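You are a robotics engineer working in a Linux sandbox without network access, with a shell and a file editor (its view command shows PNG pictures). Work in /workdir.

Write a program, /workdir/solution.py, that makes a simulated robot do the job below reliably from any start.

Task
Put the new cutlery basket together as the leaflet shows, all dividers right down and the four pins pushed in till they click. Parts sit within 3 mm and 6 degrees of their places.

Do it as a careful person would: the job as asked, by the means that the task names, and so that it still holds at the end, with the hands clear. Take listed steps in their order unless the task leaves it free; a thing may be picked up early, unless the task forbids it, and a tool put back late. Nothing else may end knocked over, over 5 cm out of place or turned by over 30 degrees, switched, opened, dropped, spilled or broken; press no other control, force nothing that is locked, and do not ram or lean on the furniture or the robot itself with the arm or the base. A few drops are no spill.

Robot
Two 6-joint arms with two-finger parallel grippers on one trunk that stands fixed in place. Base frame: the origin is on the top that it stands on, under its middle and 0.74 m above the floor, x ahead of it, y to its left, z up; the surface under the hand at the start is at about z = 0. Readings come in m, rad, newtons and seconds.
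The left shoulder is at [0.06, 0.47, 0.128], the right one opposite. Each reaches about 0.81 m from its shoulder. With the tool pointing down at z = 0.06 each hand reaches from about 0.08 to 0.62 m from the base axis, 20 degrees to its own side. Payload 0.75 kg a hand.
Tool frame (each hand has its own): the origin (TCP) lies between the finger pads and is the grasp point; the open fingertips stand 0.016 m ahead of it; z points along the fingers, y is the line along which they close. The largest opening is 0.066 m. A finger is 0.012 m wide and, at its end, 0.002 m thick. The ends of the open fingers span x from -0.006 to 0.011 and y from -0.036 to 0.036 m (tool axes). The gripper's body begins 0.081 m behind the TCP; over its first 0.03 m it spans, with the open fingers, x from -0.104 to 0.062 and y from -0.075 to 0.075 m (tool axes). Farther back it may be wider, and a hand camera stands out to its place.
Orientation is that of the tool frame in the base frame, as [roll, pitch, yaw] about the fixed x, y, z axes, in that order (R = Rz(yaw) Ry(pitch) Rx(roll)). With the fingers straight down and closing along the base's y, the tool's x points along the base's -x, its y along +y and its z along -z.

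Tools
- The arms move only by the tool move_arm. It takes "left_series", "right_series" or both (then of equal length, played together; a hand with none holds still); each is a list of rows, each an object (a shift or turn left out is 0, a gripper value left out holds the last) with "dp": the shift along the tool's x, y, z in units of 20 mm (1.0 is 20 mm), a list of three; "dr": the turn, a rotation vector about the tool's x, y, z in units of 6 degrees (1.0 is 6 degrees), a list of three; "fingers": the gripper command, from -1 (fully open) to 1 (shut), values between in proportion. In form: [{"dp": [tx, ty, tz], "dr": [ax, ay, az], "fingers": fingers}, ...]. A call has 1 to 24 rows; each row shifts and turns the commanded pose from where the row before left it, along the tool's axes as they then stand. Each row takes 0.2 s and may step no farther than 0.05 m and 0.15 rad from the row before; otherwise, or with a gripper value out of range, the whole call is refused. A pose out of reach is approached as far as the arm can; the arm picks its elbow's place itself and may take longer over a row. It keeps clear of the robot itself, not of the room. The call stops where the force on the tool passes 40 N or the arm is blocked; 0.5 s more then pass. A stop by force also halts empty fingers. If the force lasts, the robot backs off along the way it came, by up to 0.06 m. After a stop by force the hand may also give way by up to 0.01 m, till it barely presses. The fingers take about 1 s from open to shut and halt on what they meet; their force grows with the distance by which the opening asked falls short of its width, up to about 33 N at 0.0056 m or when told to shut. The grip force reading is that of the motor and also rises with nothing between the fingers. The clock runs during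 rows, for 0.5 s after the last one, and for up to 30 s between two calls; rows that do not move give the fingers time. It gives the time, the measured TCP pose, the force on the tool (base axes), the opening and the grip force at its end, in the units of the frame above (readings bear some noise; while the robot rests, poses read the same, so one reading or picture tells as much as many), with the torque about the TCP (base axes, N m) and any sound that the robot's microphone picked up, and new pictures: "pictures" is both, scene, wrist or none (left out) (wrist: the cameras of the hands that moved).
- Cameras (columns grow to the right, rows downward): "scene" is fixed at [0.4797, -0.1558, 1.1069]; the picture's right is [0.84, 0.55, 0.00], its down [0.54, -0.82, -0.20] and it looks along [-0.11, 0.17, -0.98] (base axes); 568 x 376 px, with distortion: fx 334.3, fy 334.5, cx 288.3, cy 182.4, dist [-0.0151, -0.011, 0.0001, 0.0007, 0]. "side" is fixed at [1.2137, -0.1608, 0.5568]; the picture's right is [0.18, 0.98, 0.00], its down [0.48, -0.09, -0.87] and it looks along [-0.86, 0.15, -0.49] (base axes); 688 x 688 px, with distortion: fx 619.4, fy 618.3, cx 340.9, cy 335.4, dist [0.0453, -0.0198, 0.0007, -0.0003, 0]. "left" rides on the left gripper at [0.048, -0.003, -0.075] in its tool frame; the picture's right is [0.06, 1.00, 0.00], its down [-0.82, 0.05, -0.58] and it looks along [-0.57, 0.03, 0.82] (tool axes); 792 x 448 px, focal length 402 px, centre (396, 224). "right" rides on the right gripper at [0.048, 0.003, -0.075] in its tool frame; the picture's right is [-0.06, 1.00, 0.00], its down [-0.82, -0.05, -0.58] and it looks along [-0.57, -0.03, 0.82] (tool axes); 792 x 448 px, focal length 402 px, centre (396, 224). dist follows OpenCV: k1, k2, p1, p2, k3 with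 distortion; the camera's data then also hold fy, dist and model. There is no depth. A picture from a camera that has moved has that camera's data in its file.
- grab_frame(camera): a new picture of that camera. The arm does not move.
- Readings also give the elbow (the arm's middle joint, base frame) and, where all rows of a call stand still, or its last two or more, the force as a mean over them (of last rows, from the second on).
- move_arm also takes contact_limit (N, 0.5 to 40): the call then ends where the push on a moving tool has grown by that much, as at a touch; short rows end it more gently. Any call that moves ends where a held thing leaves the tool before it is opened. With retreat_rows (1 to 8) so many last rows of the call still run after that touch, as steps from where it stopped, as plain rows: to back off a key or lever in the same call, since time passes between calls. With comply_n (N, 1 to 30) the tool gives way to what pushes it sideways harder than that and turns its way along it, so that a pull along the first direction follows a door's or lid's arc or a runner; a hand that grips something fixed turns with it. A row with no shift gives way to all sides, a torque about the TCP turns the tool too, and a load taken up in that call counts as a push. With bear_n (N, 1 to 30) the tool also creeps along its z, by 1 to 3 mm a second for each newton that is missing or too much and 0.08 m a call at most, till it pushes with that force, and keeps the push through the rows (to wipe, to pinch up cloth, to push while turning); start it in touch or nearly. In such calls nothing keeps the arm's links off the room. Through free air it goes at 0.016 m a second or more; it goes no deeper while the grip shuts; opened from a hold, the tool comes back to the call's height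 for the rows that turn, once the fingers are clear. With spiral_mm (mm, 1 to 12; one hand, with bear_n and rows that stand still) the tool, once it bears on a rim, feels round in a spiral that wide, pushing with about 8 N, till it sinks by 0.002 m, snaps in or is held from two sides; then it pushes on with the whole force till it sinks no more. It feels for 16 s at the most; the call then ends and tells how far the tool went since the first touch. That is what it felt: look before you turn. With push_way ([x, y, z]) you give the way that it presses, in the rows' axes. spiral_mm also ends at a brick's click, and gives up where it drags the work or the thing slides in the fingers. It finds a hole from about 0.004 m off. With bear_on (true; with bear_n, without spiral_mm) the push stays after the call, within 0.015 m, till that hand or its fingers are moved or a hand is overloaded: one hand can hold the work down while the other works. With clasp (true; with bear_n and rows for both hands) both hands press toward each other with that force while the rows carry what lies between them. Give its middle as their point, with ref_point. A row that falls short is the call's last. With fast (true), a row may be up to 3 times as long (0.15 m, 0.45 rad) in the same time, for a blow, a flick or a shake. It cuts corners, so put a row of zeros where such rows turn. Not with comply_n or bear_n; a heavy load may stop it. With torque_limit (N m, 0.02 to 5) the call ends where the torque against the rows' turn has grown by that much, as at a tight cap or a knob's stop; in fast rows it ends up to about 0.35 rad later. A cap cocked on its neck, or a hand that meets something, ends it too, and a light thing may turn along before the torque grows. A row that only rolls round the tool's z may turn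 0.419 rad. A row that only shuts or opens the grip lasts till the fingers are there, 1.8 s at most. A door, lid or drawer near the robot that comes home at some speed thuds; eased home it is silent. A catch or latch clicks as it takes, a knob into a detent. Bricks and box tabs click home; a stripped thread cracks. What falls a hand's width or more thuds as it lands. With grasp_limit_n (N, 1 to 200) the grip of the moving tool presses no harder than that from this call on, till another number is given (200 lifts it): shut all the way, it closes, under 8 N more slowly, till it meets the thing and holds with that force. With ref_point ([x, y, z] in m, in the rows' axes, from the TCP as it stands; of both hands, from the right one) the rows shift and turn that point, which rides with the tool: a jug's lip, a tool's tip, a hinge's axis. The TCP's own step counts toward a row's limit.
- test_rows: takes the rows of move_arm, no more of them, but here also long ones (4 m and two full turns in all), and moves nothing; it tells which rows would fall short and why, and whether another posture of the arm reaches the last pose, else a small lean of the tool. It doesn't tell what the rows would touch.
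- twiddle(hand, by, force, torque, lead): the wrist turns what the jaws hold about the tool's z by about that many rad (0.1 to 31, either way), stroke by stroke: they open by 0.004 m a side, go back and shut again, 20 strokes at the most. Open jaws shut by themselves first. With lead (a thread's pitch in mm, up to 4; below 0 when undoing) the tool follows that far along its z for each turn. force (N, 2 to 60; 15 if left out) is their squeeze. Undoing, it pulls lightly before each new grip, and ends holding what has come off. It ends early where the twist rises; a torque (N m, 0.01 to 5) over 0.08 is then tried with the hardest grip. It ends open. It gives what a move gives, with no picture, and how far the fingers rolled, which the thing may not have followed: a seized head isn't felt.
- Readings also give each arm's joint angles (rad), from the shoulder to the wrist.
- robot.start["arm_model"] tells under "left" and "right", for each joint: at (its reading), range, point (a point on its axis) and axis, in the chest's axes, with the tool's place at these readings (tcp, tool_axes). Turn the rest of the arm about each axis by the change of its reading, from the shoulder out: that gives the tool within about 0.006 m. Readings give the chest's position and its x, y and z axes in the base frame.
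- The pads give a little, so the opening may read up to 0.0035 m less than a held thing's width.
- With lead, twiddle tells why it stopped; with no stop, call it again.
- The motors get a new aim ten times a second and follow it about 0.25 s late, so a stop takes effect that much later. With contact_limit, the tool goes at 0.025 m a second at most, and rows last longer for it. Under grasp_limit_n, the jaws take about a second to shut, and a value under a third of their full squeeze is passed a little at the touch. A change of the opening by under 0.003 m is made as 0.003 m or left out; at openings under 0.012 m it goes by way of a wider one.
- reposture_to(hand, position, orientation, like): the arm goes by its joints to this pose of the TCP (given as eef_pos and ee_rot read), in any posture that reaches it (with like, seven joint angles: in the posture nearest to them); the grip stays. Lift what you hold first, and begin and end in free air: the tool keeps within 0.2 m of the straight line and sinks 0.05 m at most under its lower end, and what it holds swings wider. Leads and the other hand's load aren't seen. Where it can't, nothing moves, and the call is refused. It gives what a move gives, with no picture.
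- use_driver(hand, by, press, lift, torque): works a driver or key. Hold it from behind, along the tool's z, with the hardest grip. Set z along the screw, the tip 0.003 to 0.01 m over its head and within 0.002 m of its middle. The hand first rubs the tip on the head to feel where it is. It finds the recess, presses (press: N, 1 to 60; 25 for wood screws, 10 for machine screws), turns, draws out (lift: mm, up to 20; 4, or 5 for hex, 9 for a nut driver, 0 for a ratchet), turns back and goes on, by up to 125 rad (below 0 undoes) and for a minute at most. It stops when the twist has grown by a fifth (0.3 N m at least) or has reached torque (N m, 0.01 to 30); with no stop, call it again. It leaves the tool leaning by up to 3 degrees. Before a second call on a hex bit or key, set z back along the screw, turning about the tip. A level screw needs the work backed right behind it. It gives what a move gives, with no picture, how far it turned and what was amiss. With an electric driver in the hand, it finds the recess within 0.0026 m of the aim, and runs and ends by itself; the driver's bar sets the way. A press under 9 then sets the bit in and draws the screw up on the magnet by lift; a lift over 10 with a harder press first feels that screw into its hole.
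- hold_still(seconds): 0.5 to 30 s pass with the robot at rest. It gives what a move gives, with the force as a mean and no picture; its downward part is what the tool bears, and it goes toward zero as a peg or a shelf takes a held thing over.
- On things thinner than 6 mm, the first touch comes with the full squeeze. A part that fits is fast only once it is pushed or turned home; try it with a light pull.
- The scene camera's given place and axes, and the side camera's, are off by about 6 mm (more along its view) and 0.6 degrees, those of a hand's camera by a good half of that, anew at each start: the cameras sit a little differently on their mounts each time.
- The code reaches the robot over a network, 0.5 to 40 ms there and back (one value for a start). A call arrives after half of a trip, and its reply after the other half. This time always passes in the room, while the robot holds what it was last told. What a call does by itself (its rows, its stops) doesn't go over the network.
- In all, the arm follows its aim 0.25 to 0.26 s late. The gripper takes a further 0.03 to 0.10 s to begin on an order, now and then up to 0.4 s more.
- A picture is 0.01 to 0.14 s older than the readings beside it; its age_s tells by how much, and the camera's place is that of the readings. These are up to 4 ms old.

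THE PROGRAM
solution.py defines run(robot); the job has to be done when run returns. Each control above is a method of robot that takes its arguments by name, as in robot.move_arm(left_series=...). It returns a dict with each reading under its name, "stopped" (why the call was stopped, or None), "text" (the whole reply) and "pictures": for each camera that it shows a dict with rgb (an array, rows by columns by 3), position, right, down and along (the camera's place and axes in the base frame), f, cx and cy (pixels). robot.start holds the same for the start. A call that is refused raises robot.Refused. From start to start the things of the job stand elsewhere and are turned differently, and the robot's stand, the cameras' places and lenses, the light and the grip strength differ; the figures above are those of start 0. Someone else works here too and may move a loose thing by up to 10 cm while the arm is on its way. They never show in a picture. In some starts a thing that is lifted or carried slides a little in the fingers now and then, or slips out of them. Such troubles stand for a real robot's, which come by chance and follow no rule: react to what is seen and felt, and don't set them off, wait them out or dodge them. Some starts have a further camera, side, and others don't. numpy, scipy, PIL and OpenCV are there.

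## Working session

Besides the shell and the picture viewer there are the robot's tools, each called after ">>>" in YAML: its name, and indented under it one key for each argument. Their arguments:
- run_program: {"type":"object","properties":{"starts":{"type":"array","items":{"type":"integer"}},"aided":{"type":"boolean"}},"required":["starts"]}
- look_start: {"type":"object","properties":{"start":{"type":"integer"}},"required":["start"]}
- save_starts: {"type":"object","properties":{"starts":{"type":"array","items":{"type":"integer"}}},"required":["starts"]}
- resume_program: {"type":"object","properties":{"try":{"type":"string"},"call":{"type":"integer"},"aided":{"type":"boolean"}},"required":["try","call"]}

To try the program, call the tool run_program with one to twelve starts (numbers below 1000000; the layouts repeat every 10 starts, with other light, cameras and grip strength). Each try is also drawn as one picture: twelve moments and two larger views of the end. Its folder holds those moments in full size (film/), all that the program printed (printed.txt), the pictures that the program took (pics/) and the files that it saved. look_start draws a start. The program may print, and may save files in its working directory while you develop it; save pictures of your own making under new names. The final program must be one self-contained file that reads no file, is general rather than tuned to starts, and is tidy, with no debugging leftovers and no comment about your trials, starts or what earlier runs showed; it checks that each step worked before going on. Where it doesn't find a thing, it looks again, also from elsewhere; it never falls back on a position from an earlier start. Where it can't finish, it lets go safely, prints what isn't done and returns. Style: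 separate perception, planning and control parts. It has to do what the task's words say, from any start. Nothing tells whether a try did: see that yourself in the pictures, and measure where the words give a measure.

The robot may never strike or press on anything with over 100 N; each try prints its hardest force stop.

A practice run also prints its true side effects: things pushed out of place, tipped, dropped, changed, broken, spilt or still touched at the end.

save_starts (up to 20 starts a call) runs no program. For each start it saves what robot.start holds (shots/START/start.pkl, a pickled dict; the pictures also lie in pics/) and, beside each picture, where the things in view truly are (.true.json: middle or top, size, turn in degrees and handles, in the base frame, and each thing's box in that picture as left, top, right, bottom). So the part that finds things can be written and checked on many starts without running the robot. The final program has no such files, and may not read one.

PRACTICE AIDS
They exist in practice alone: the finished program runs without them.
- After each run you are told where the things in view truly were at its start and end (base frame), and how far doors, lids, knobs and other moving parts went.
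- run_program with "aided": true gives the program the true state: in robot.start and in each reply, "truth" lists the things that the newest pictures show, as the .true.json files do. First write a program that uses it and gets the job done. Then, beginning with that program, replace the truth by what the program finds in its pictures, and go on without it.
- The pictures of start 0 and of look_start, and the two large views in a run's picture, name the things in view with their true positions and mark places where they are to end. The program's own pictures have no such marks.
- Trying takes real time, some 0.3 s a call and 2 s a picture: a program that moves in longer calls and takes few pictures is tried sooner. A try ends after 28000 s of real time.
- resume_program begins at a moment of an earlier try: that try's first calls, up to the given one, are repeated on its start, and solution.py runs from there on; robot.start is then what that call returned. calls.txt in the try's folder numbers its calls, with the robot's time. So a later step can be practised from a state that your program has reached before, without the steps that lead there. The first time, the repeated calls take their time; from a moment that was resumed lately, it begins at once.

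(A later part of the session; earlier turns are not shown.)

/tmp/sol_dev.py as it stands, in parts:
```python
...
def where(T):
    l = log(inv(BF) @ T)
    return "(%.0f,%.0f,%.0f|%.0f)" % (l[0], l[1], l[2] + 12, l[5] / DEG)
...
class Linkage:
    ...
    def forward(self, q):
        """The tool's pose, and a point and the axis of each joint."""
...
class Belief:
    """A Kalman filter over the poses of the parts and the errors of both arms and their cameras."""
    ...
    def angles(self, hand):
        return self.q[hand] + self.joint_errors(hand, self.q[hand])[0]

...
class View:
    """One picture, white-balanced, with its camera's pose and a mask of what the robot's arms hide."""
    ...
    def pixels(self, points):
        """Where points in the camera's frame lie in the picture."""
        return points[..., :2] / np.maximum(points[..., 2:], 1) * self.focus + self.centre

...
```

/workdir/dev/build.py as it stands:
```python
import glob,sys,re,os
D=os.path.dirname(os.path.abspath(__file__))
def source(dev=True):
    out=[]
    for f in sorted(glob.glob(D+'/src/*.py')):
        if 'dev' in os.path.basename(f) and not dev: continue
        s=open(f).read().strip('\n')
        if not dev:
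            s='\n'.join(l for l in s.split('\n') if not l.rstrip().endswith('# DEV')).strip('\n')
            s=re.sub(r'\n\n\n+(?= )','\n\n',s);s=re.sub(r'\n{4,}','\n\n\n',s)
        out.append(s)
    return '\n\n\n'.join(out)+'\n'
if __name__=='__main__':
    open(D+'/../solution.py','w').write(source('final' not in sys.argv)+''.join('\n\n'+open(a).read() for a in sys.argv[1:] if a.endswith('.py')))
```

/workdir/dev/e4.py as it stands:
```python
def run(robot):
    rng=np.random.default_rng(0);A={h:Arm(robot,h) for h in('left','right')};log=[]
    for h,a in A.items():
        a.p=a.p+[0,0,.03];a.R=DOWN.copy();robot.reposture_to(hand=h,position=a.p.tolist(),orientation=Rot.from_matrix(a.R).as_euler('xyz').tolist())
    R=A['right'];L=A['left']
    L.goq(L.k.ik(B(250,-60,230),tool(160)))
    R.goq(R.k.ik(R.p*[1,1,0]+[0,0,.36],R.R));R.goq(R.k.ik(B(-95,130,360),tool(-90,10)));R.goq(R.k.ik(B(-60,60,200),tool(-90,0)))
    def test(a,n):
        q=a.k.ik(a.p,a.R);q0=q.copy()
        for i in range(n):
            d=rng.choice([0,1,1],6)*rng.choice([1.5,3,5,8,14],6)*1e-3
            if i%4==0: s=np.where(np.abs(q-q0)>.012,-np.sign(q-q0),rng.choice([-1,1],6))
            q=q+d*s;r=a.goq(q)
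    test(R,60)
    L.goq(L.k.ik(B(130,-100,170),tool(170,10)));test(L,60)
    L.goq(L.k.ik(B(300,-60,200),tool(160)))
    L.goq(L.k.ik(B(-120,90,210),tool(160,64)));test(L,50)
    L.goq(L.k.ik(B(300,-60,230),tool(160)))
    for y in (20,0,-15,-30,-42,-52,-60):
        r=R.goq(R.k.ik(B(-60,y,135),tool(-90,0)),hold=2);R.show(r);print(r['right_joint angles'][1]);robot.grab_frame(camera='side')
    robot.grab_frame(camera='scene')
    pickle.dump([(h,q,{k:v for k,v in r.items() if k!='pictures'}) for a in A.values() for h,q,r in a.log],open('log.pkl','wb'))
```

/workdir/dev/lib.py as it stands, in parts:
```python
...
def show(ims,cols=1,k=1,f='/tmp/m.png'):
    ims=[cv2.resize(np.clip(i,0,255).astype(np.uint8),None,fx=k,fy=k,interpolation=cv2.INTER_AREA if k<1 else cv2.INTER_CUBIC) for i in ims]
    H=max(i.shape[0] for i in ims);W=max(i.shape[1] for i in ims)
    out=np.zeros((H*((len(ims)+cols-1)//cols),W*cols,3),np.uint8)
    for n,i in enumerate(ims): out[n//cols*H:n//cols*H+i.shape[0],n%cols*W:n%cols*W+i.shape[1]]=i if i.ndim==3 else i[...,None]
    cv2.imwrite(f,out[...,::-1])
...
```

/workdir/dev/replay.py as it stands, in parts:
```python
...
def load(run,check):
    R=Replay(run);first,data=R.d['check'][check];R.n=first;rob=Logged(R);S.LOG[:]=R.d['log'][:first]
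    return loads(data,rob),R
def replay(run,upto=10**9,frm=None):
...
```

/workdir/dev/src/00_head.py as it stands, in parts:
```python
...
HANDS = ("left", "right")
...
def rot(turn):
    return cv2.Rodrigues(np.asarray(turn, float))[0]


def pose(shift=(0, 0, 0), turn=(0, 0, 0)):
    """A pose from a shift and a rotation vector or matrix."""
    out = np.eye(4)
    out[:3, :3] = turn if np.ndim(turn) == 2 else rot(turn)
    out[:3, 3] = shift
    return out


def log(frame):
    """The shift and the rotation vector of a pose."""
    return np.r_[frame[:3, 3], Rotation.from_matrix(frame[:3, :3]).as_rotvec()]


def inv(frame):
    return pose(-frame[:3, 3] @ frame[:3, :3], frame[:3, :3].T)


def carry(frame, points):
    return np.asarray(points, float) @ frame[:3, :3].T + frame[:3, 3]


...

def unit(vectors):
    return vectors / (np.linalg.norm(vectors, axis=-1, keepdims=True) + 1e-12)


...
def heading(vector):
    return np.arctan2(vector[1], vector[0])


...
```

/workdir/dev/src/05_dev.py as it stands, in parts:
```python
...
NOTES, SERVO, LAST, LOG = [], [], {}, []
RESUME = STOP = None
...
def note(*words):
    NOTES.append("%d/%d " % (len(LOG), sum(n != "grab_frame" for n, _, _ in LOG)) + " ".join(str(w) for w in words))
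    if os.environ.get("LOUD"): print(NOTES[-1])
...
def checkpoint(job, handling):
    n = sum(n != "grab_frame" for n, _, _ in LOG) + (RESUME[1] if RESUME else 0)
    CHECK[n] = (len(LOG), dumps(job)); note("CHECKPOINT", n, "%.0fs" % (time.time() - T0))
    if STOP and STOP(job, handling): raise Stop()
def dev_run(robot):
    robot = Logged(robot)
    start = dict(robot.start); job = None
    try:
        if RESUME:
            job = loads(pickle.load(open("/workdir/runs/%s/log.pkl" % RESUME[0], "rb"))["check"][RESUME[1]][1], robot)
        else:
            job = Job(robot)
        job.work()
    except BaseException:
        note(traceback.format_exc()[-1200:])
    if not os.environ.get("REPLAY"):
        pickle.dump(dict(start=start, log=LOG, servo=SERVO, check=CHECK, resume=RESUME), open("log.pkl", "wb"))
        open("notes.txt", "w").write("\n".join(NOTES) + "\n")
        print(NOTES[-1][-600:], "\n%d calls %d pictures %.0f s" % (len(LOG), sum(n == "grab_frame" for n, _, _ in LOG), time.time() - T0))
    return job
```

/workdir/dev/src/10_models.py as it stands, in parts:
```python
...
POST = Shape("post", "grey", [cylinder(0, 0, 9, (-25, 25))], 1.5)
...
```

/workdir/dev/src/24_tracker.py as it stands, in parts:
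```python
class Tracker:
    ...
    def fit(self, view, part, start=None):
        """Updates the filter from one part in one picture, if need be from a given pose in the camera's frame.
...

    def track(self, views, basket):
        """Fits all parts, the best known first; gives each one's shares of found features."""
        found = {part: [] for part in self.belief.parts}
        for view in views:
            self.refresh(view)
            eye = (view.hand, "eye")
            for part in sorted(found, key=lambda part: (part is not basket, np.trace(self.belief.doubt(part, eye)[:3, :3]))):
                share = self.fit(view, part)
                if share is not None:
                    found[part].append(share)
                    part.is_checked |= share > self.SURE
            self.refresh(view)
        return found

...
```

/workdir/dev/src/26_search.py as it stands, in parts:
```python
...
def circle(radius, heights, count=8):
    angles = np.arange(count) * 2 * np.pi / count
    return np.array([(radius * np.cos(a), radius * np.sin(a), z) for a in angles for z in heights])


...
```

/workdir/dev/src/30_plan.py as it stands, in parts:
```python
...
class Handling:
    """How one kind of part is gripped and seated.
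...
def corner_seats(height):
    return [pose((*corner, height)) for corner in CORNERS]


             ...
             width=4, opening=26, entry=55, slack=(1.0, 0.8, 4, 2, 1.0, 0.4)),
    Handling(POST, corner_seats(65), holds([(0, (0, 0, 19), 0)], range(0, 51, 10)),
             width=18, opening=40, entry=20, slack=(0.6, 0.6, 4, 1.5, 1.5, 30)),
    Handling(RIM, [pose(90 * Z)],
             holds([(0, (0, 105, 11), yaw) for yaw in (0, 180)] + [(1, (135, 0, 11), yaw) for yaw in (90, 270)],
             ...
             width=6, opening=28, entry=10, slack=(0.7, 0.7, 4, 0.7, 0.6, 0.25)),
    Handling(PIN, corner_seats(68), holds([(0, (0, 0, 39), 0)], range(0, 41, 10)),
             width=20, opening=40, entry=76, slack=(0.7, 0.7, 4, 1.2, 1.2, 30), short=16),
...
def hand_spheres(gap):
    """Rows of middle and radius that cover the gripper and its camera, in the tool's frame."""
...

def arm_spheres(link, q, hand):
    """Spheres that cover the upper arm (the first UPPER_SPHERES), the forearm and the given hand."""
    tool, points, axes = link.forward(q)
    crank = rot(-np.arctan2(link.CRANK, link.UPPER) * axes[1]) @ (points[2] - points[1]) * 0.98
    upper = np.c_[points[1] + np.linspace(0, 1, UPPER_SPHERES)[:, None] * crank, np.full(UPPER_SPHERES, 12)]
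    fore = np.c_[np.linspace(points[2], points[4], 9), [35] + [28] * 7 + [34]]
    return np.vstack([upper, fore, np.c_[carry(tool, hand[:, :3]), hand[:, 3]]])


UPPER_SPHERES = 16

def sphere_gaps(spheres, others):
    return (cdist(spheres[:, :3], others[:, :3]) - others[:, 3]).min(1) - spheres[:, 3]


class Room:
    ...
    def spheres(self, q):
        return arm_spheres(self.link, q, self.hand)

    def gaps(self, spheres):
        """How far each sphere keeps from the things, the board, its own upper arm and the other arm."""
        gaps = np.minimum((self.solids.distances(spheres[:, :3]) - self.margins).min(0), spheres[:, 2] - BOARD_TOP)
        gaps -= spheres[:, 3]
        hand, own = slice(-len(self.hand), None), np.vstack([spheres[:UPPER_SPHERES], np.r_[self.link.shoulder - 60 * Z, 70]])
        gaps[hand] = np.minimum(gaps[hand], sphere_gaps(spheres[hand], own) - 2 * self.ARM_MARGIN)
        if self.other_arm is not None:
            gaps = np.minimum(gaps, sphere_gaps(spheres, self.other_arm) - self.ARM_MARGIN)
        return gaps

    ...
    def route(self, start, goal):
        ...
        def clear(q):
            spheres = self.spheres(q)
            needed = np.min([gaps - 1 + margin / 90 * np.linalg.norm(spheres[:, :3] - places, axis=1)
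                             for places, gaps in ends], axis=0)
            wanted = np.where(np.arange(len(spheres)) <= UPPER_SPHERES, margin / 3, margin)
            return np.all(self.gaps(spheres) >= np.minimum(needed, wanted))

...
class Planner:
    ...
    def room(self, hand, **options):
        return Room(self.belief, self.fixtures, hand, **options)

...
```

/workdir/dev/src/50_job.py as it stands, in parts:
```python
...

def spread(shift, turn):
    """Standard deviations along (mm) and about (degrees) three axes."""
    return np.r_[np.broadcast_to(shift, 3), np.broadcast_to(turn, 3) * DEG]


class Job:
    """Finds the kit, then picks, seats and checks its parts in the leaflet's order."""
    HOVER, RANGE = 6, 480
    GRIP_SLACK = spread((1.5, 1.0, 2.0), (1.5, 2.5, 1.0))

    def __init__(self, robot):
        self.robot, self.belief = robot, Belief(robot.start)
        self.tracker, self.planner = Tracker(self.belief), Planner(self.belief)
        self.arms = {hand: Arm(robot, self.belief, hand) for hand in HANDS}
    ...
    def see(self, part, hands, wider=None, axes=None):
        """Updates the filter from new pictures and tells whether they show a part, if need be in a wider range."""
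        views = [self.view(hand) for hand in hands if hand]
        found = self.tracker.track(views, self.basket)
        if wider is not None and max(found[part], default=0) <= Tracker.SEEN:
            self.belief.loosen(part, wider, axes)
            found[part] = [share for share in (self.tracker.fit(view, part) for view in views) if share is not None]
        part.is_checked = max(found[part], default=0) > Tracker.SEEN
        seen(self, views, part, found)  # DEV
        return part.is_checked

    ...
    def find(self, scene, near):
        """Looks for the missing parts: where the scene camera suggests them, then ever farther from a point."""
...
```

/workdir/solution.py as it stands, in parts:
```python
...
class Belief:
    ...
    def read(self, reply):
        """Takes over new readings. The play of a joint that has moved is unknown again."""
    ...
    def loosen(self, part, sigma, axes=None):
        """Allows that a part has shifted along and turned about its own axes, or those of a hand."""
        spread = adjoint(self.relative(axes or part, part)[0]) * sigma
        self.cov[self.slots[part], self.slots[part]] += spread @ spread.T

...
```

```bash
cd /workdir/dev && python3 - <<'EOF'
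p='src/05_dev.py';s=open(p).read()
s=s.replace('''NOTES.append("%d/%d " % (len(LOG), sum(n != "grab_frame" for n, _, _ in LOG)) + ''','''NOTES.append("%d " % len(LOG) + ''')
s=s.replace('''n = sum(n != "grab_frame" for n, _, _ in LOG) + (RESUME[1] if RESUME else 0)''','''n = len(LOG) + (RESUME[1] if RESUME else 0)''')
s=s.replace('''    except BaseException:
''','''    except Stop:
        note("stop")
    except BaseException:
''')
open(p,'w').write(s)
p='src/24_tracker.py';s=open(p).read()
s=s.replace('''                share = self.fit(view, part)
                if share is not None:
''','''                share = self.fit(view, part)
                if share is not None and share <= self.SEEN and part.parent not in HANDS:
                    share = self.refit(view, part, spread((5, 5, 5), 1.5)) or share
                if share is not None:
''')
s=s.replace('''    def track(self''','''    def refit(self, view, part, sigma, axes=None):
        """Tries whether a part has moved by about sigma; gives its share if it is surely found, else changes nothing."""
        values, cov = self.belief.values, self.belief.cov.copy()
        self.belief.loosen(part, sigma, axes)
        before = self.belief.pose(part)  # DEV
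        share = self.fit(view, part)
        if (share or 0) > self.SURE:
            note("   refit", part.shape.name, log(inv(before) @ self.belief.pose(part)) / spread(1, 1))  # DEV
            return share
        self.belief.values, self.belief.cov = values, cov
        return None

    def track(self''')
open(p,'w').write(s)
p='src/50_job.py';s=open(p).read()
a=s.index("def spread");b=s.index("class Job")
sp=s[a:b];s=s[:a]+s[b:]
s=s.replace('''            self.belief.loosen(part, wider, axes)
            found[part] = [share for share in (self.tracker.fit(view, part) for view in views) if share is not None]
''','''            found[part] = [self.tracker.refit(view, part, wider, axes) or 0 for view in views]
''')
open(p,'w').write(s)
p='src/00_head.py';s=open(p).read()
s=s.replace("def unit(",sp+"def unit(");open(p,'w').write(s)
EOF
cd .. && python3 dev/build.py && python3 -c "import runpy;runpy.run_path('solution.py')"
```

```text
(no output)
```

>>> run_program:
  starts: [2]

```text
start 2: the program ran to its end; ended at 458 s after 344 calls; force stops 0; side effects: none; picture: runs/008_start2/film.png
truly, at the start (base frame, m): long divider middle [0.506, -0.159, 0.037], turned -135.0 degrees; long divider middle [0.535, -0.189, 0.037], turned -135.0 degrees; long divider middle [0.565, -0.219, 0.037], turned -135.0 degrees; short divider middle [0.595, -0.248, 0.037], turned -135.0 degrees; short divider middle [0.624, -0.278, 0.037], turned -135.0 degrees; short divider middle [0.654, -0.308, 0.037], turned -135.0 degrees; basket rim middle [0.161, 0.186, 0.022], turned -135.0 degrees; corner post middle [0.221, 0.193, 0.037], turned 135.0 degrees; corner post middle [0.154, 0.126, 0.037], turned 135.0 degrees; corner post middle [0.167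, 0.246, 0.037], turned 135.0 degrees; corner post middle [0.1, 0.179, 0.037], turned 135.0 degrees; locking pin middle [0.53, 0.007, 0.056], turned 135.0 degrees; locking pin middle [0.488, 0.049, 0.056], turned 135.0 degrees; locking pin middle [0.445, 0.092, 0.056], turned 135.0 degrees; locking pin middle [0.403, 0.134, 0.056], turned 135.0 degrees; cutlery basket leaflet middle [0.197, -0.266, 0.133], turned 139.0 degrees
truly, at the end (base frame, m): long divider middle [0.387, -0.009, 0.042], turned -45.0 degrees; long divider middle [0.35, -0.046, 0.042], turned -45.0 degrees; long divider middle [0.314, -0.082, 0.042], turned -45.0 degrees; short divider middle [0.398, -0.093, 0.042], turned -135.0 degrees; short divider middle [0.351, -0.046, 0.042], turned -135.0 degrees; short divider middle [0.303, 0.002, 0.042], turned -135.0 degrees; basket rim middle [0.161, 0.186, 0.022], turned -135.0 degrees; corner post middle [0.52, -0.066, 0.087], turned 90.0 degrees; corner post middle [0.372, -0.215, 0.087], turned 76.0 degrees; corner post middle [0.167, 0.246, 0.037], turned 135.0 degrees; corner post middle [0.1, 0.179, 0.037], turned 135.0 degrees; locking pin middle [0.53, 0.007, 0.056], turned 135.0 degrees; locking pin middle [0.488, 0.049, 0.056], turned 135.0 degrees; locking pin middle [0.446, 0.092, 0.056], turned 135.0 degrees; locking pin middle [0.403, 0.134, 0.056], turned 135.0 degrees; cutlery basket board middle [0.371, -0.025, 0.021], turned 135.0 degrees
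~^^^^^^^^^^^^^^^^^^
  File "solution.py", line 1705, in seat
    arm.fingers(handling.width + 14)
    ~~~~~~~~~~~^^^^^^^^^^^^^^^^^^^^^
  File "solution.py", line 1454, in fingers
    self.call(self.robot.move_arm, **{self.hand + "_series": [{"fingers": 1 - 2 * opening / self.FULL_OPENING}]})
    ~~~~~~~~~^^^^^^^^^^^^^^^^^^^^^^^^^^^^^^^^^^^^^^^^^^^^^^^^^^^^^^^^^^^^^^^^^^^^^^^^^^^^^^^^^^^^^^^^^^^^^^^^^^^^
  File "solution.py", line 1359, in call
    raise Trouble(f"the {self.hand} arm was stopped: {reply['stopped'] or 'out of reach'}")
<run_path>.Trouble: the right arm was stopped: out of reach
 
344 calls 94 pictures 571 s
```

```bash
cd /workdir && grep -v "lowered\|settle\|move \|watch\|add \|posts \[" runs/008_start2/notes.txt | sed -n '10,400p' | sed 's/\(see [lr]* [a-z]* \[[^]]*\]\).*/\1/' | cut -c1-170 | head -75; echo ...; grep -n "^[0-9]* post" runs/008_start2/notes.txt | tail -2
```

```text
12 pin [(1.0, '(-94,-163,0|-135)'), (1.0, '(-33,-162,0|-135)'), (1.0, '(28,-163,0|-135)'), (1.0, '(89,-162,0|-135)')]
14    see r lo [0.83]
17    see l ri [0.93]
19    see r pi [0.94]
19 CHECKPOINT 19 39s
19 long divider right (-195,-30,37|-90) -> [0. 0.] tilt 0
22    see r lo [0.95]
25    see r lo [0.87]
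27   gripped 2.8 [ 1.1  0.3  2.7  0.3  0.4 -0.1]
32    see lr lo [0.92, 0.98]
32    off [-0.8  3.4 72.8  1.2  3.4 -0.1] [0.2 0.3 0.3 0.6 0.1 0.1] hold [ 1.6  0.  -2.5  0.3 -3.1 -0. ]
39    see lr lo [0.84]
39    off [ 0.4  0.1 61.3 -1.2 -0.4 -0.1] [0.2 0.3 0.2 0.5 0.1 0.1] hold [ 1.5 -0.  -1.6 -0.1 -3.  -0.1]
40    entered -6.3
42    see lr lo [0.9]
42    off [-0.5  0.9 47.9  0.8  0.4  0.2] [0.3 0.4 0.3 0.5 0.2 0.3] hold [ 1.6  0.1 -1.8  0.6 -3.5  0.2]
51    see lr lo [0.92, 0.93]
51   seated [ 0.  -0.6  0.2  0.1  0.1  0. ]
51 CHECKPOINT 51 90s
51 long divider left (-4,-3,42|-0) -> [  0.  -51.5] tilt 10
56    see l lo [0.89]
61    see l lo [0.81]
62   gripped 2.8 [-0.5 -0.8 -0.5  0.5  0.2 -0.2]
68    see rl lo [0.85]
68    off [-0.8  0.5 75.8 -0.1 -0.4 -0.1] [0.2 0.3 0.3 0.3 0.2 0.1] hold [ 0.6  0.2  0.   0.3 -0.2 -0. ]
73    see rl lo [0.91]
73    off [-0.6 -0.1 61.7  0.   0.4  0.1] [0.1 0.2 0.2 0.2 0.1 0.1] hold [ 0.6  0.1  0.1  0.3 -0.2  0. ]
74    entered -10.7
76    see rl lo [0.84]
76    off [ 0.4 -0.6 44.6 -0.4 -1.2  0.1] [0.2 0.3 0.3 0.3 0.2 0.2] hold [ 0.8 -0.1  0.3  0.5 -0.1  0. ]
85    see rl lo [0.84, 0.94]
85   seated [-0.9  0.2 -0.1 -0.7  0.2 -0.1]
85 CHECKPOINT 85 144s
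85 long divider right (-235,-30,37|-90) -> [0. 0.] tilt 0
88    see r lo [0.9]
94    see r lo [0.89]
95   gripped 2.8 [-0.3  0.3 -0.2 -0.7 -0.6 -0.1]
103    see lr lo [0.92]
103    off [ 1.   2.1 77.9  0.4 -0.3  0.2] [0.3 0.5 0.4 0.6 0.1 0.2] hold [0.7 0.2 0.3 0.  0.2 0. ]
106    see lr lo [0.89]
106    off [ 0.7 -0.  60.3 -0.7 -0.3  0. ] [0.2 0.5 0.3 0.5 0.1 0.2] hold [ 0.8  0.3  0.4  0.2  0.1 -0. ]
107    entered -5.8
109    see lr lo [0.93]
109    off [ 0.6  0.7 49.2  1.1 -0.1 -0.1] [0.3 0.5 0.4 0.5 0.2 0.2] hold [ 0.7  0.4  0.5  0.6  0.1 -0.1]
120    see lr lo [0.91, 0.92]
120   seated [ 0.2 -0.6  0.1 -0.3  0.1  0.1]
120 CHECKPOINT 120 206s
120 long divider right (-278,-30,37|-90) -> [ 0.  51.5] tilt 0
123    see r lo [0.93]
127    see r lo [0.92]
130   gripped 2.8 [ 0.7 -0.1  0.9 -0.   0.5 -0.1]
134    see lr lo [0.9]
134    off [ 0.4 -0.1 81.2  0.4 -0.3  0.1] [0.3 0.5 0.3 0.7 0.1 0.2] hold [ 1.2  0.  -0.   0.4  0.3 -0.2]
140    see lr lo [0.9]
140    off [ 0.   0.1 61.5 -0.9 -0.1 -0.1] [0.2 0.5 0.3 0.6 0.1 0.2] hold [ 1.3  0.   0.   0.4  0.3 -0.3]
141    entered -8.1
143    see lr lo [0.89]
143    off [ 1.1 -0.1 46.5  0.4 -0.  -0.2] [0.3 0.6 0.4 0.7 0.2 0.2] hold [ 1.6  0.2  0.1  0.2  0.2 -0.4]
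153    see lr lo [0.88, 0.94]
153   seated [-0.7 -0.3  1.  -0.6  0.2  0.2]
153 CHECKPOINT 153 262s
153 CHECKPOINT 153 262s
153 short divider right (-319,-30,37|-90) -> [-66.5   0. ] tilt 10
156    see r sh [0.96]
161    see r sh [0.76]
162   gripped 3.2 [-0.1  0.1  0.5  0.1 -0.1 -0.2]
167    see lr sh [0.89, 0.92]
167    off [-0.4  1.3 80.2  0.1  0.1  0.2] [0.2 0.2 0.2 0.4 0.1 0. ] hold [-0.2 -0.3 -0.   0.2  0.1 -0. ]
174    see lr sh [0.89]
174    off [-0.3 -0.2 62.9 -0.1 -1.  -0. ] [0.1 0.2 0.2 0.3 0.2 0.1] hold [-0.2 -0.3 -0.1  0.2  0.1 -0. ]
175    entered -9.0
177    see lr sh [0.93]
177    off [-0.6 -0.2 46.2 -0.3  0.9  0.2] [0.2 0.3 0.4 0.4 0.4 0.4] hold [-0.4 -0.4  0.2  0.1  0.  -0. ]
187    see lr sh [0.97, 0.92]
187   seated [ 0.3 -0.2  0.   0.1  0.   0. ]
...
229:263 post right (258,15,38|-135) -> [-135.  105.] tilt 20
252:306 post right (258,-80,38|-134) -> [-135. -105.] tilt 40
```

```bash
cd /workdir && awk '/^[0-9]* post (left|right)/{f=1} f' runs/008_start2/notes.txt | sed 's/\(see [lr]* [a-z]* \[[^]]*\]\).*/\1/' | cut -c1-250 | head -75
```

```text
263 post right (258,15,38|-135) -> [-135.  105.] tilt 20
263   move right 14 (245,28,109|-11)
266    see r po [0.9]
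270    settle 2 [ 0.2  0.1 -0.2  0.2 -0.   0.5]
271    see r po [0.87]
274    settle 3 [ 0.   0.1  0.5  0.3 -0.2  0.2]
275   gripped 16.8 [-0.1 -0.8 -0.9 -0.3  0.5  0.3]
276   move right 26 (-137,105,142|-23)
278   watch left 2.4
278   move left 37 (49,-73,280|55)
282    see lr po [0.86, 0.88]
282    off [ 1.6 -1.8 47.6  2.1 -0.3 -0.3] [0.1 0.2 0.2 0.3 0.2 0.6] hold [-1.  -0.3  1.5 -0.3  1.7  0. ]
287    settle 4 [ 0.3 -0.2  0.  -0.3  0.  -0. ]
289    see lr po [0.66, 0.93]
289    off [ 0.   1.  26.4  1.5  0.2  0.3] [0.1 0.1 0.1 0.3 0.1 0.6] hold [-1.  -0.3  1.5 -0.3  1.6  0. ]
297    settle 7 [-1.1  2.   0.  -0.2 -0.   0. ]
298    entered -6.5
300    see lr po [0.92]
300    off [ 0.3 -0.8 13.5 -0.6  0.   0.1] [0.1 0.5 0.5 1.1 0.2 0.8] hold [-0.9 -0.3  1.4 -0.2  1.1  0. ]
301    lowered 10.5 [-3.4, -2.7, 20.4]
306    see lr po [0.72, 0.95]
306   seated [ 0.1 -0.4 10.1  0.1 -0.   0.3]
306 CHECKPOINT 306 513s
306 post right (258,-80,38|-134) -> [-135. -105.] tilt 40
306   move left 29 (358,-372,358|-21)
308   move right 24 (239,-49,98|-26)
312    see r po [0.91]
314 !! ['the right upper arm leant on something, up to 17 N']
315 !! ['the right upper arm leant on something, up to 18 N']
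316 !! ['the right upper arm leant on something, up to 20 N']
317 !! ['the right upper arm leant on something, up to 23 N']
318 !! ['the right upper arm leant on something, up to 26 N']
319 !! ['the right upper arm leant on something, up to 28 N']
320 !! ['the right upper arm leant on something, up to 31 N', 'hardest press of base, trunk or arm so far: 31 N']
321 !! ['the right upper arm leant on something, up to 32 N', 'hardest press of base, trunk or arm so far: 32 N']
322 !! ['the right upper arm leant on something, up to 32 N', 'hardest press of base, trunk or arm so far: 32 N']
322    settle 7 [-1.2  0.6 -0.3 -0.2  0.2  0. ]
323    see r po [0.57]
324 !! ['the right upper arm leant on something, up to 33 N', 'hardest press of base, trunk or arm so far: 33 N']
324    settle 1 [ 0.  -0.3 -0.5  0.2  0.4  0. ]
325 !! ['the right upper arm leant on something, up to 33 N', 'hardest press of base, trunk or arm so far: 33 N']
325   gripped 16.4 [ 0.1  0.2  1.1 -0.3 -0.9  0.1]
326 !! ['the right upper arm leant on something, up to 33 N', 'hardest press of base, trunk or arm so far: 33 N']
326   move right 23 (-138,-107,140|-44)
327 !! ['hardest press of base, trunk or arm so far: 33 N']
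327   watch left 2.0
327   move left 24 (88,-230,280|59)
328 !! ['hardest press of base, trunk or arm so far: 33 N']
329 !! ['hardest press of base, trunk or arm so far: 33 N']
331    see lr po [0.98, 0.57]
331    off [-0.8 -0.8 35.2 -1.6 -0.3 -0.3] [0.2 0.2 0.2 0.6 0.2 0.7] hold [ 0.4 -0.3 -0.3 -0.6 -0.6  0.2]
332 !! ['hardest press of base, trunk or arm so far: 33 N']
333 !! ['hardest press of base, trunk or arm so far: 33 N']
334 !! ['hardest press of base, trunk or arm so far: 33 N']
335 !! ['hardest press of base, trunk or arm so far: 33 N']
336 !! ['hardest press of base, trunk or arm so far: 33 N']
337 !! ['hardest press of base, trunk or arm so far: 33 N']
337    settle 5 [ 0.2 -0.1  0.4 -0.   0.1  0. ]
339    see lr po [0.97, 0.6]
339    off [-0.4  0.3 24.7  0.4 -0.1 -0.1] [0.1 0.2 0.2 0.5 0.2 0.7] hold [ 0.5 -0.3 -0.3 -0.7 -0.8  0.2]
340 !! ['hardest press of base, trunk or arm so far: 33 N']
340    entered -9.9
342    see lr po [0.64]
342    off [ 0.4  0.7 10.7 -0.2 -0.3 -0.1] [0.3 0.7 0.3 1.1 0.4 1. ] hold [ 0.5 -0.4 -0.1 -0.9 -0.5  0.2]
343 !! ['hardest press of base, trunk or arm so far: 33 N']
343    lowered 10.6 [-0.8, -0.4, 15.6]
344 !! ["right hand out of reach, approached as far as the arm can: row 1 (row 1: the arm can't take that pose from this posture; short by 0.0 m and 0.07 rad)", 'hardest press of base, trunk or arm so far: 33 N']
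344 Traceback (most recent call last):
  File "solution.py", line 137, in dev_run
    job.work()
    ~~~~~~~~^^
  File "solution.py", line 1768, in work
    self.build(handling)
    ~~~~~~~~~~^^^^^^^^^^
  File "solution.py", line 1758, in build
```

```bash
cd /workdir/dev && cat > /tmp/a.py <<'EOF'
import sys;sys.path.insert(0,'/workdir/dev')
from replay import *
os.environ['LOUD']=''
np.set_printoptions(precision=3)
job=replay('008_start2',frm=306,upto=315);b=job.belief
F=job.planner.fixtures[1][1];print('leaflet mid',carry(F,[0,0,152.5]),np.degrees(heading(F[:,0])),'shift',job.scene_shift[:3,3],'basket',b.pose(job.basket)[:3,3])
h='right';room=job.planner.room(h);q=b.angles(h);sp=room.spheres(q);g=room.gaps(sp);print(q,b.q[h],g[:18].round())
print([where(pose(s[:3])) for s in sp[8:18]])
print([where(pose(carry(F,p))) for p in ([-210,0,305],[210,0,305])])
d=pickle.load(open('/workdir/runs/008_start2/log.pkl','rb'))
for e in d['servo'][-3:]: print(e[3],e[4],e[6],e[7])
print(d['log'][-1][2]['right_joint angles'],d['log'][-2][2]['right_joint angles'])
EOF
python3 /tmp/a.py 2>&1 | tail -22; cd ..; grep -c "leant" runs/008_start2/notes.txt; grep "leant" runs/00[67]*/notes.txt | head -3; ls runs/008_start2/film | head -20; cat shots/2/pics/*.true.json | python3 -c "
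import sys,re;s=sys.stdin.read();i=s.find('leaflet');print(re.sub(r'\s+',' ',s[i-20:i+500]))"
```

```text
leaflet mid [ 207.192 -259.773  132.757] 138.0 shift [7.678 1.415 0.028] basket [352.625 -46.703  12.047]
[ 1.327  0.814  0.996 -0.001  0.605  0.009] [ 1.342  0.812  1.    -0.028  0.599  0.01 ] [104. 118. 131. 142. 124. 106.  88.  71.  54.  38.  24.  13.  11.  16.  28.  42.   4.  35.]
['(-35,405,238|-135)', '(-27,393,251|-135)', '(-20,380,265|-135)', '(-12,368,279|-135)', '(-5,355,293|-135)', '(3,343,306|-135)', '(10,330,320|-135)', '(18,318,334|-135)', '(39,283,291|-135)', '(58,252,282|-135)']
['(-264,316,265|-135)', '(156,338,265|-135)']
[ 0.779  0.502  1.391 -0.317  0.543  0.435] [ 0.773  0.463  1.39  -0.326  0.534  0.435] [-0.001  0.008  0.002  0.001 -0.006 -0.005] [0.005 0.02  0.009 0.002 0.002 0.008]
[ 0.777  0.526  1.393 -0.318  0.532  0.436] [ 0.773  0.524  1.39  -0.323  0.534  0.435] [-0.001  0.007  0.002 -0.002 -0.006 -0.002] [0.005 0.02  0.009 0.003 0.002 0.007]
[ 0.773  0.523  1.413 -0.329  0.481  0.448] [ 0.769  0.54   1.419 -0.329  0.486  0.452] [-0.001  0.007  0.002 -0.002 -0.006 -0.002] [0.005 0.02  0.009 0.003 0.002 0.007]
[0.777, 0.525, 0.0, 1.41, -0.344, 0.485, 0.459] [0.773, 0.525, 0.0, 1.41, -0.33, 0.483, 0.449]
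12
00_0s.png
01_24s.png
02_45s.png
03_74s.png
04_103s.png
05_135s.png
06_163s.png
07_205s.png
08_254s.png
09_315s.png
10_375s.png
11_458s.png
e": "cutlery basket leaflet", "centre": [0.197, -0.266, 0.133], "size": [0.42, 0.193, 0.265], "yaw": 139.0, "tilt": 0, "foot_top_z": [0.0, 0.265]}]}{"time_s": 0.0, "things": [{"name": "long divider", "centre": [0.506, -0.159, 0.037], "size": [0.264, 0.004, 0.05], "yaw": -135.0, "tilt": 0, "foot_top_z": [0.012, 0.062], "box": [291, 153, 502, 329]}, {"name": "long divider", "centre": [0.535, -0.189, 0.037], "size": [0.264, 0.004, 0.05], "yaw": -135.0, "tilt": 0, "foot_top_z": [0.012, 0.062], "box": [266, 183, 473, 34
```

```bash
cd /workdir/dev && cat > /tmp/a.py <<'EOF'
import sys;sys.path.insert(0,'/workdir/dev')
from replay import *
ims=[]
for n,cam,h in ((0,'side','right'),(0,'side','left'),(0,'scene','right'),(9,'scene','left')):
    s=pickle.load(open(f'/workdir/shots/{n}/start.pkl','rb'));b=Belief(s);v=View(s['pictures'][cam])
    sp=arm_spheres(b.links[h],b.q[h],hand_spheres(66));L=carry(inv(v.frame),sp[:,:3]);px=v.pixels(L);r=sp[:,3]*v.focus/L[:,2]
    lo=np.maximum((px-r[:,None]).min(0)-25,0).astype(int);hi=((px+r[:,None]).max(0)+25).astype(int)
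    k=600/max(hi-lo);im=cv2.resize((255*(v.rgb[lo[1]:hi[1],lo[0]:hi[0]].clip(0,255)/255)**.55).astype(np.uint8),None,fx=k,fy=k,interpolation=cv2.INTER_CUBIC)
    for p,rr in zip(px[:40],r[:40]): cv2.circle(im,tuple(((p-lo)*k).astype(int)),int(rr*k),(255,0,255),1)
    ims.append(im)
show(ims,2)
EOF
python3 /tmp/a.py
```

```text
(no output)
```

View /tmp/m.png

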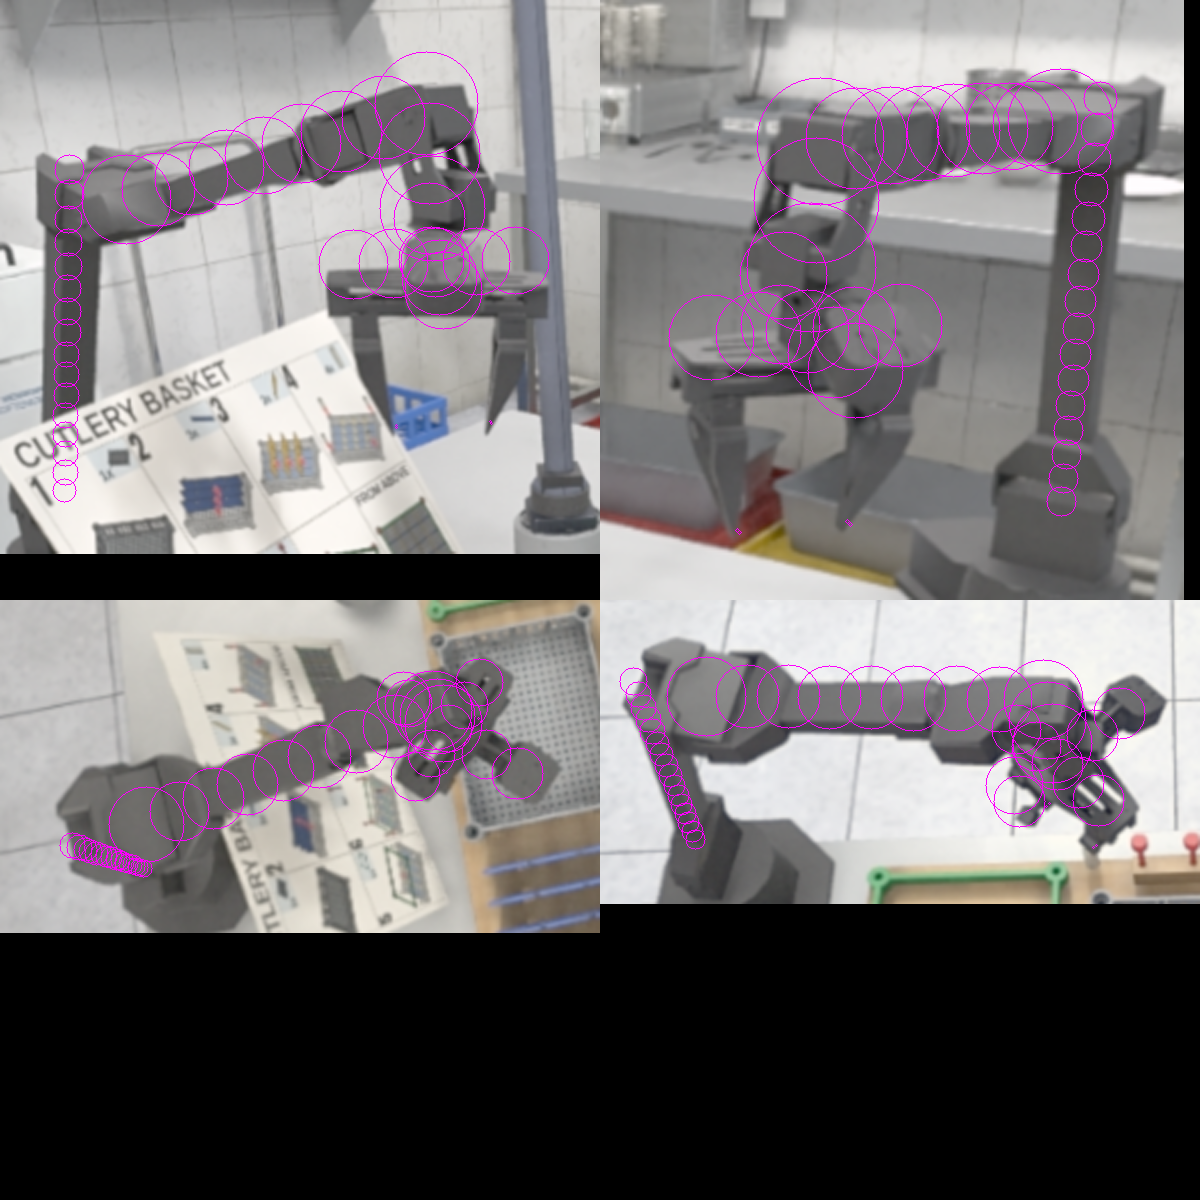

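```bash
cd /workdir/dev && python3 - <<'EOF'
p='src/30_plan.py';s=open(p).read()
a=s.index("def arm_spheres");b=s.index("def sphere_gaps")
s=s[:a]+'''# Spheres on the upper arm as (along, forward, aside, radius), and on the forearm as (along, aside, radius).
UPPER_ARM = np.array([(along, 0, aside, 12) for along in range(20, 261, 20) for aside in (-14, 14)]
                     + [(300, forward, aside, 33) for forward in (5, 60) for aside in (-38, 0, 38)], float)
FOREARM = np.array([(45, -30, 28), (45, 30, 28), (90, 0, 28), (125, 0, 26), (160, 0, 28), (200, 0, 42), (235, 0, 38),
                    (270, 0, 32), (300, 0, 36)], float)


def arm_spheres(link, q, hand):
    """Rows of middle and radius that cover the upper arm, the forearm and the given hand, in this order."""
    tool, points, axes = link.forward(q)
    along = rot(-np.arctan2(link.CRANK, link.UPPER) * axes[1]) @ unit(points[2] - points[1])
    upper = points[1] + UPPER_ARM[:, :3] @ np.array([along, np.cross(axes[1], along), axes[1]])
    fore = points[2] + FOREARM[:, :2] @ np.array([unit(points[4] - points[2]), axes[1]])
    return np.c_[np.vstack([upper, fore, carry(tool, hand[:, :3])]), np.r_[UPPER_ARM[:, 3], FOREARM[:, 2], hand[:, 3]]]


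'''+s[b:]
s=s.replace("spheres[:UPPER_SPHERES]","spheres[:len(UPPER_ARM)]").replace("<= UPPER_SPHERES","< len(UPPER_ARM)")
s=s.replace("Handling(POST, corner_seats(65)","Handling(POST, corner_seats(75)").replace("width=18, opening=40, entry=20","width=18, opening=40, entry=10")
s=s.replace("[pose(90 * Z)]","[pose(100 * Z)]").replace("corner_seats(68)","corner_seats(78)")
open(p,'w').write(s)
EOF
cat > /tmp/x.py <<'EOF'
def run(robot):
    print(os.path.exists('/workdir/runs/008_start2/log.pkl'), os.getcwd())
    ex=lambda r:[l for l in r['text'].split('\n') if l.startswith(('right_joint','right hand','right_eef','right_ee','right_finger')) or 'row' in l]
    print(ex(robot.start))
    print(robot.test_rows(right_series=[{'dp':[0,0,0]}])['text'][:400])
    print(ex(robot.move_arm(right_series=[{'dp':[0,0,0]}])))
    print(ex(robot.move_arm(right_series=[{'fingers':0.03,'dp':[0,0,0]}])))
    print(ex(robot.move_arm(right_series=[{'dp':[0,0,0]}])))
EOF
cd .. && python3 dev/build.py /tmp/x.py; sed -n '341,345p' runs/008_start2/calls.txt
```

```text
341 454.6 s grab_frame
342 454.6 s grab_frame
343 456.0 s move_arm
344 457.7 s move_arm
```

>>> resume_program:
  try: "008_start2"
  call: 343

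```text
start 2: the program ran to its end; ended at 459 s after 4 calls; force stops 0; side effects: none; picture: runs/009_start2/film.png
truly, at the start (base frame, m): long divider middle [0.506, -0.159, 0.037], turned -135.0 degrees; long divider middle [0.535, -0.189, 0.037], turned -135.0 degrees; long divider middle [0.565, -0.219, 0.037], turned -135.0 degrees; short divider middle [0.595, -0.248, 0.037], turned -135.0 degrees; short divider middle [0.624, -0.278, 0.037], turned -135.0 degrees; short divider middle [0.654, -0.308, 0.037], turned -135.0 degrees; basket rim middle [0.161, 0.186, 0.022], turned -135.0 degrees; corner post middle [0.221, 0.193, 0.037], turned 135.0 degrees; corner post middle [0.154, 0.126, 0.037], turned 135.0 degrees; corner post middle [0.167, 0.246, 0.037], turned 135.0 degrees; corner post middle [0.1, 0.179, 0.037], turned 135.0 degrees; locking pin middle [0.53, 0.007, 0.056], turned 135.0 degrees; locking pin middle [0.488, 0.049, 0.056], turned 135.0 degrees; locking pin middle [0.445, 0.092, 0.056], turned 135.0 degrees; locking pin middle [0.403, 0.134, 0.056], turned 135.0 degrees; cutlery basket leaflet middle [0.197, -0.266, 0.133], turned 139.0 degrees
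truly, at the end (base frame, m): long divider middle [0.387, -0.009, 0.042], turned -45.0 degrees; long divider middle [0.35, -0.046, 0.042], turned -45.0 degrees; long divider middle [0.314, -0.082, 0.042], turned -45.0 degrees; short divider middle [0.398, -0.093, 0.042], turned -135.0 degrees; short divider middle [0.351, -0.046, 0.042], turned -135.0 degrees; short divider middle [0.303, 0.002, 0.042], turned -135.0 degrees; basket rim middle [0.161, 0.186, 0.022], turned -135.0 degrees; corner post middle [0.52, -0.067, 0.087], turned 90.0 degrees; corner post middle [0.372, -0.215, 0.087], turned 76.0 degrees; corner post middle [0.167, 0.246, 0.037], turned 135.0 degrees; corner post middle [0.1, 0.179, 0.037], turned 135.0 degrees; locking pin middle [0.53, 0.007, 0.056], turned 135.0 degrees; locking pin middle [0.488, 0.049, 0.056], turned 135.0 degrees; locking pin middle [0.446, 0.092, 0.056], turned 135.0 degrees; locking pin middle [0.403, 0.134, 0.056], turned 135.0 degrees; cutlery basket board middle [0.371, -0.025, 0.021], turned 135.0 degrees
True /workdir/runs/009_start2
['right_eef_pos: [0.522, -0.0607, 0.1062]', 'right_ee_rot: [-3.135, 0.76, -2.578]', 'right_finger_gap: 0.0164', 'right_joint angles: [0.773, 0.525, 0.0, 1.41, -0.33, 0.483, 0.449]']
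every row is in reach
['right_eef_pos: [0.5221, -0.0606, 0.1062]', 'right_ee_rot: [-3.133, 0.76, -2.576]', 'right_finger_gap: 0.0164', 'right_joint angles: [0.773, 0.525, 0.0, 1.41, -0.332, 0.482, 0.449]']
['right_eef_pos: [0.5219, -0.0609, 0.106]', 'right_ee_rot: [-3.126, 0.759, -2.572]', 'right_finger_gap: 0.0325', 'right_joint angles: [0.777, 0.525, 0.0, 1.41, -0.344, 0.485, 0.459]', "right hand out of reach, approached as far as the arm can: row 1 (row 1: the arm can't take that pose from this posture; short by 0.0 m and 0.07 rad)"]
['right_eef_pos: [0.5219, -0.0609, 0.106]', 'right_ee_rot: [-3.126, 0.759, -2.572]', 'right_finger_gap: 0.0325', 'right_joint angles: [0.777, 0.525, 0.0, 1.41, -0.344, 0.485, 0.459]']
```

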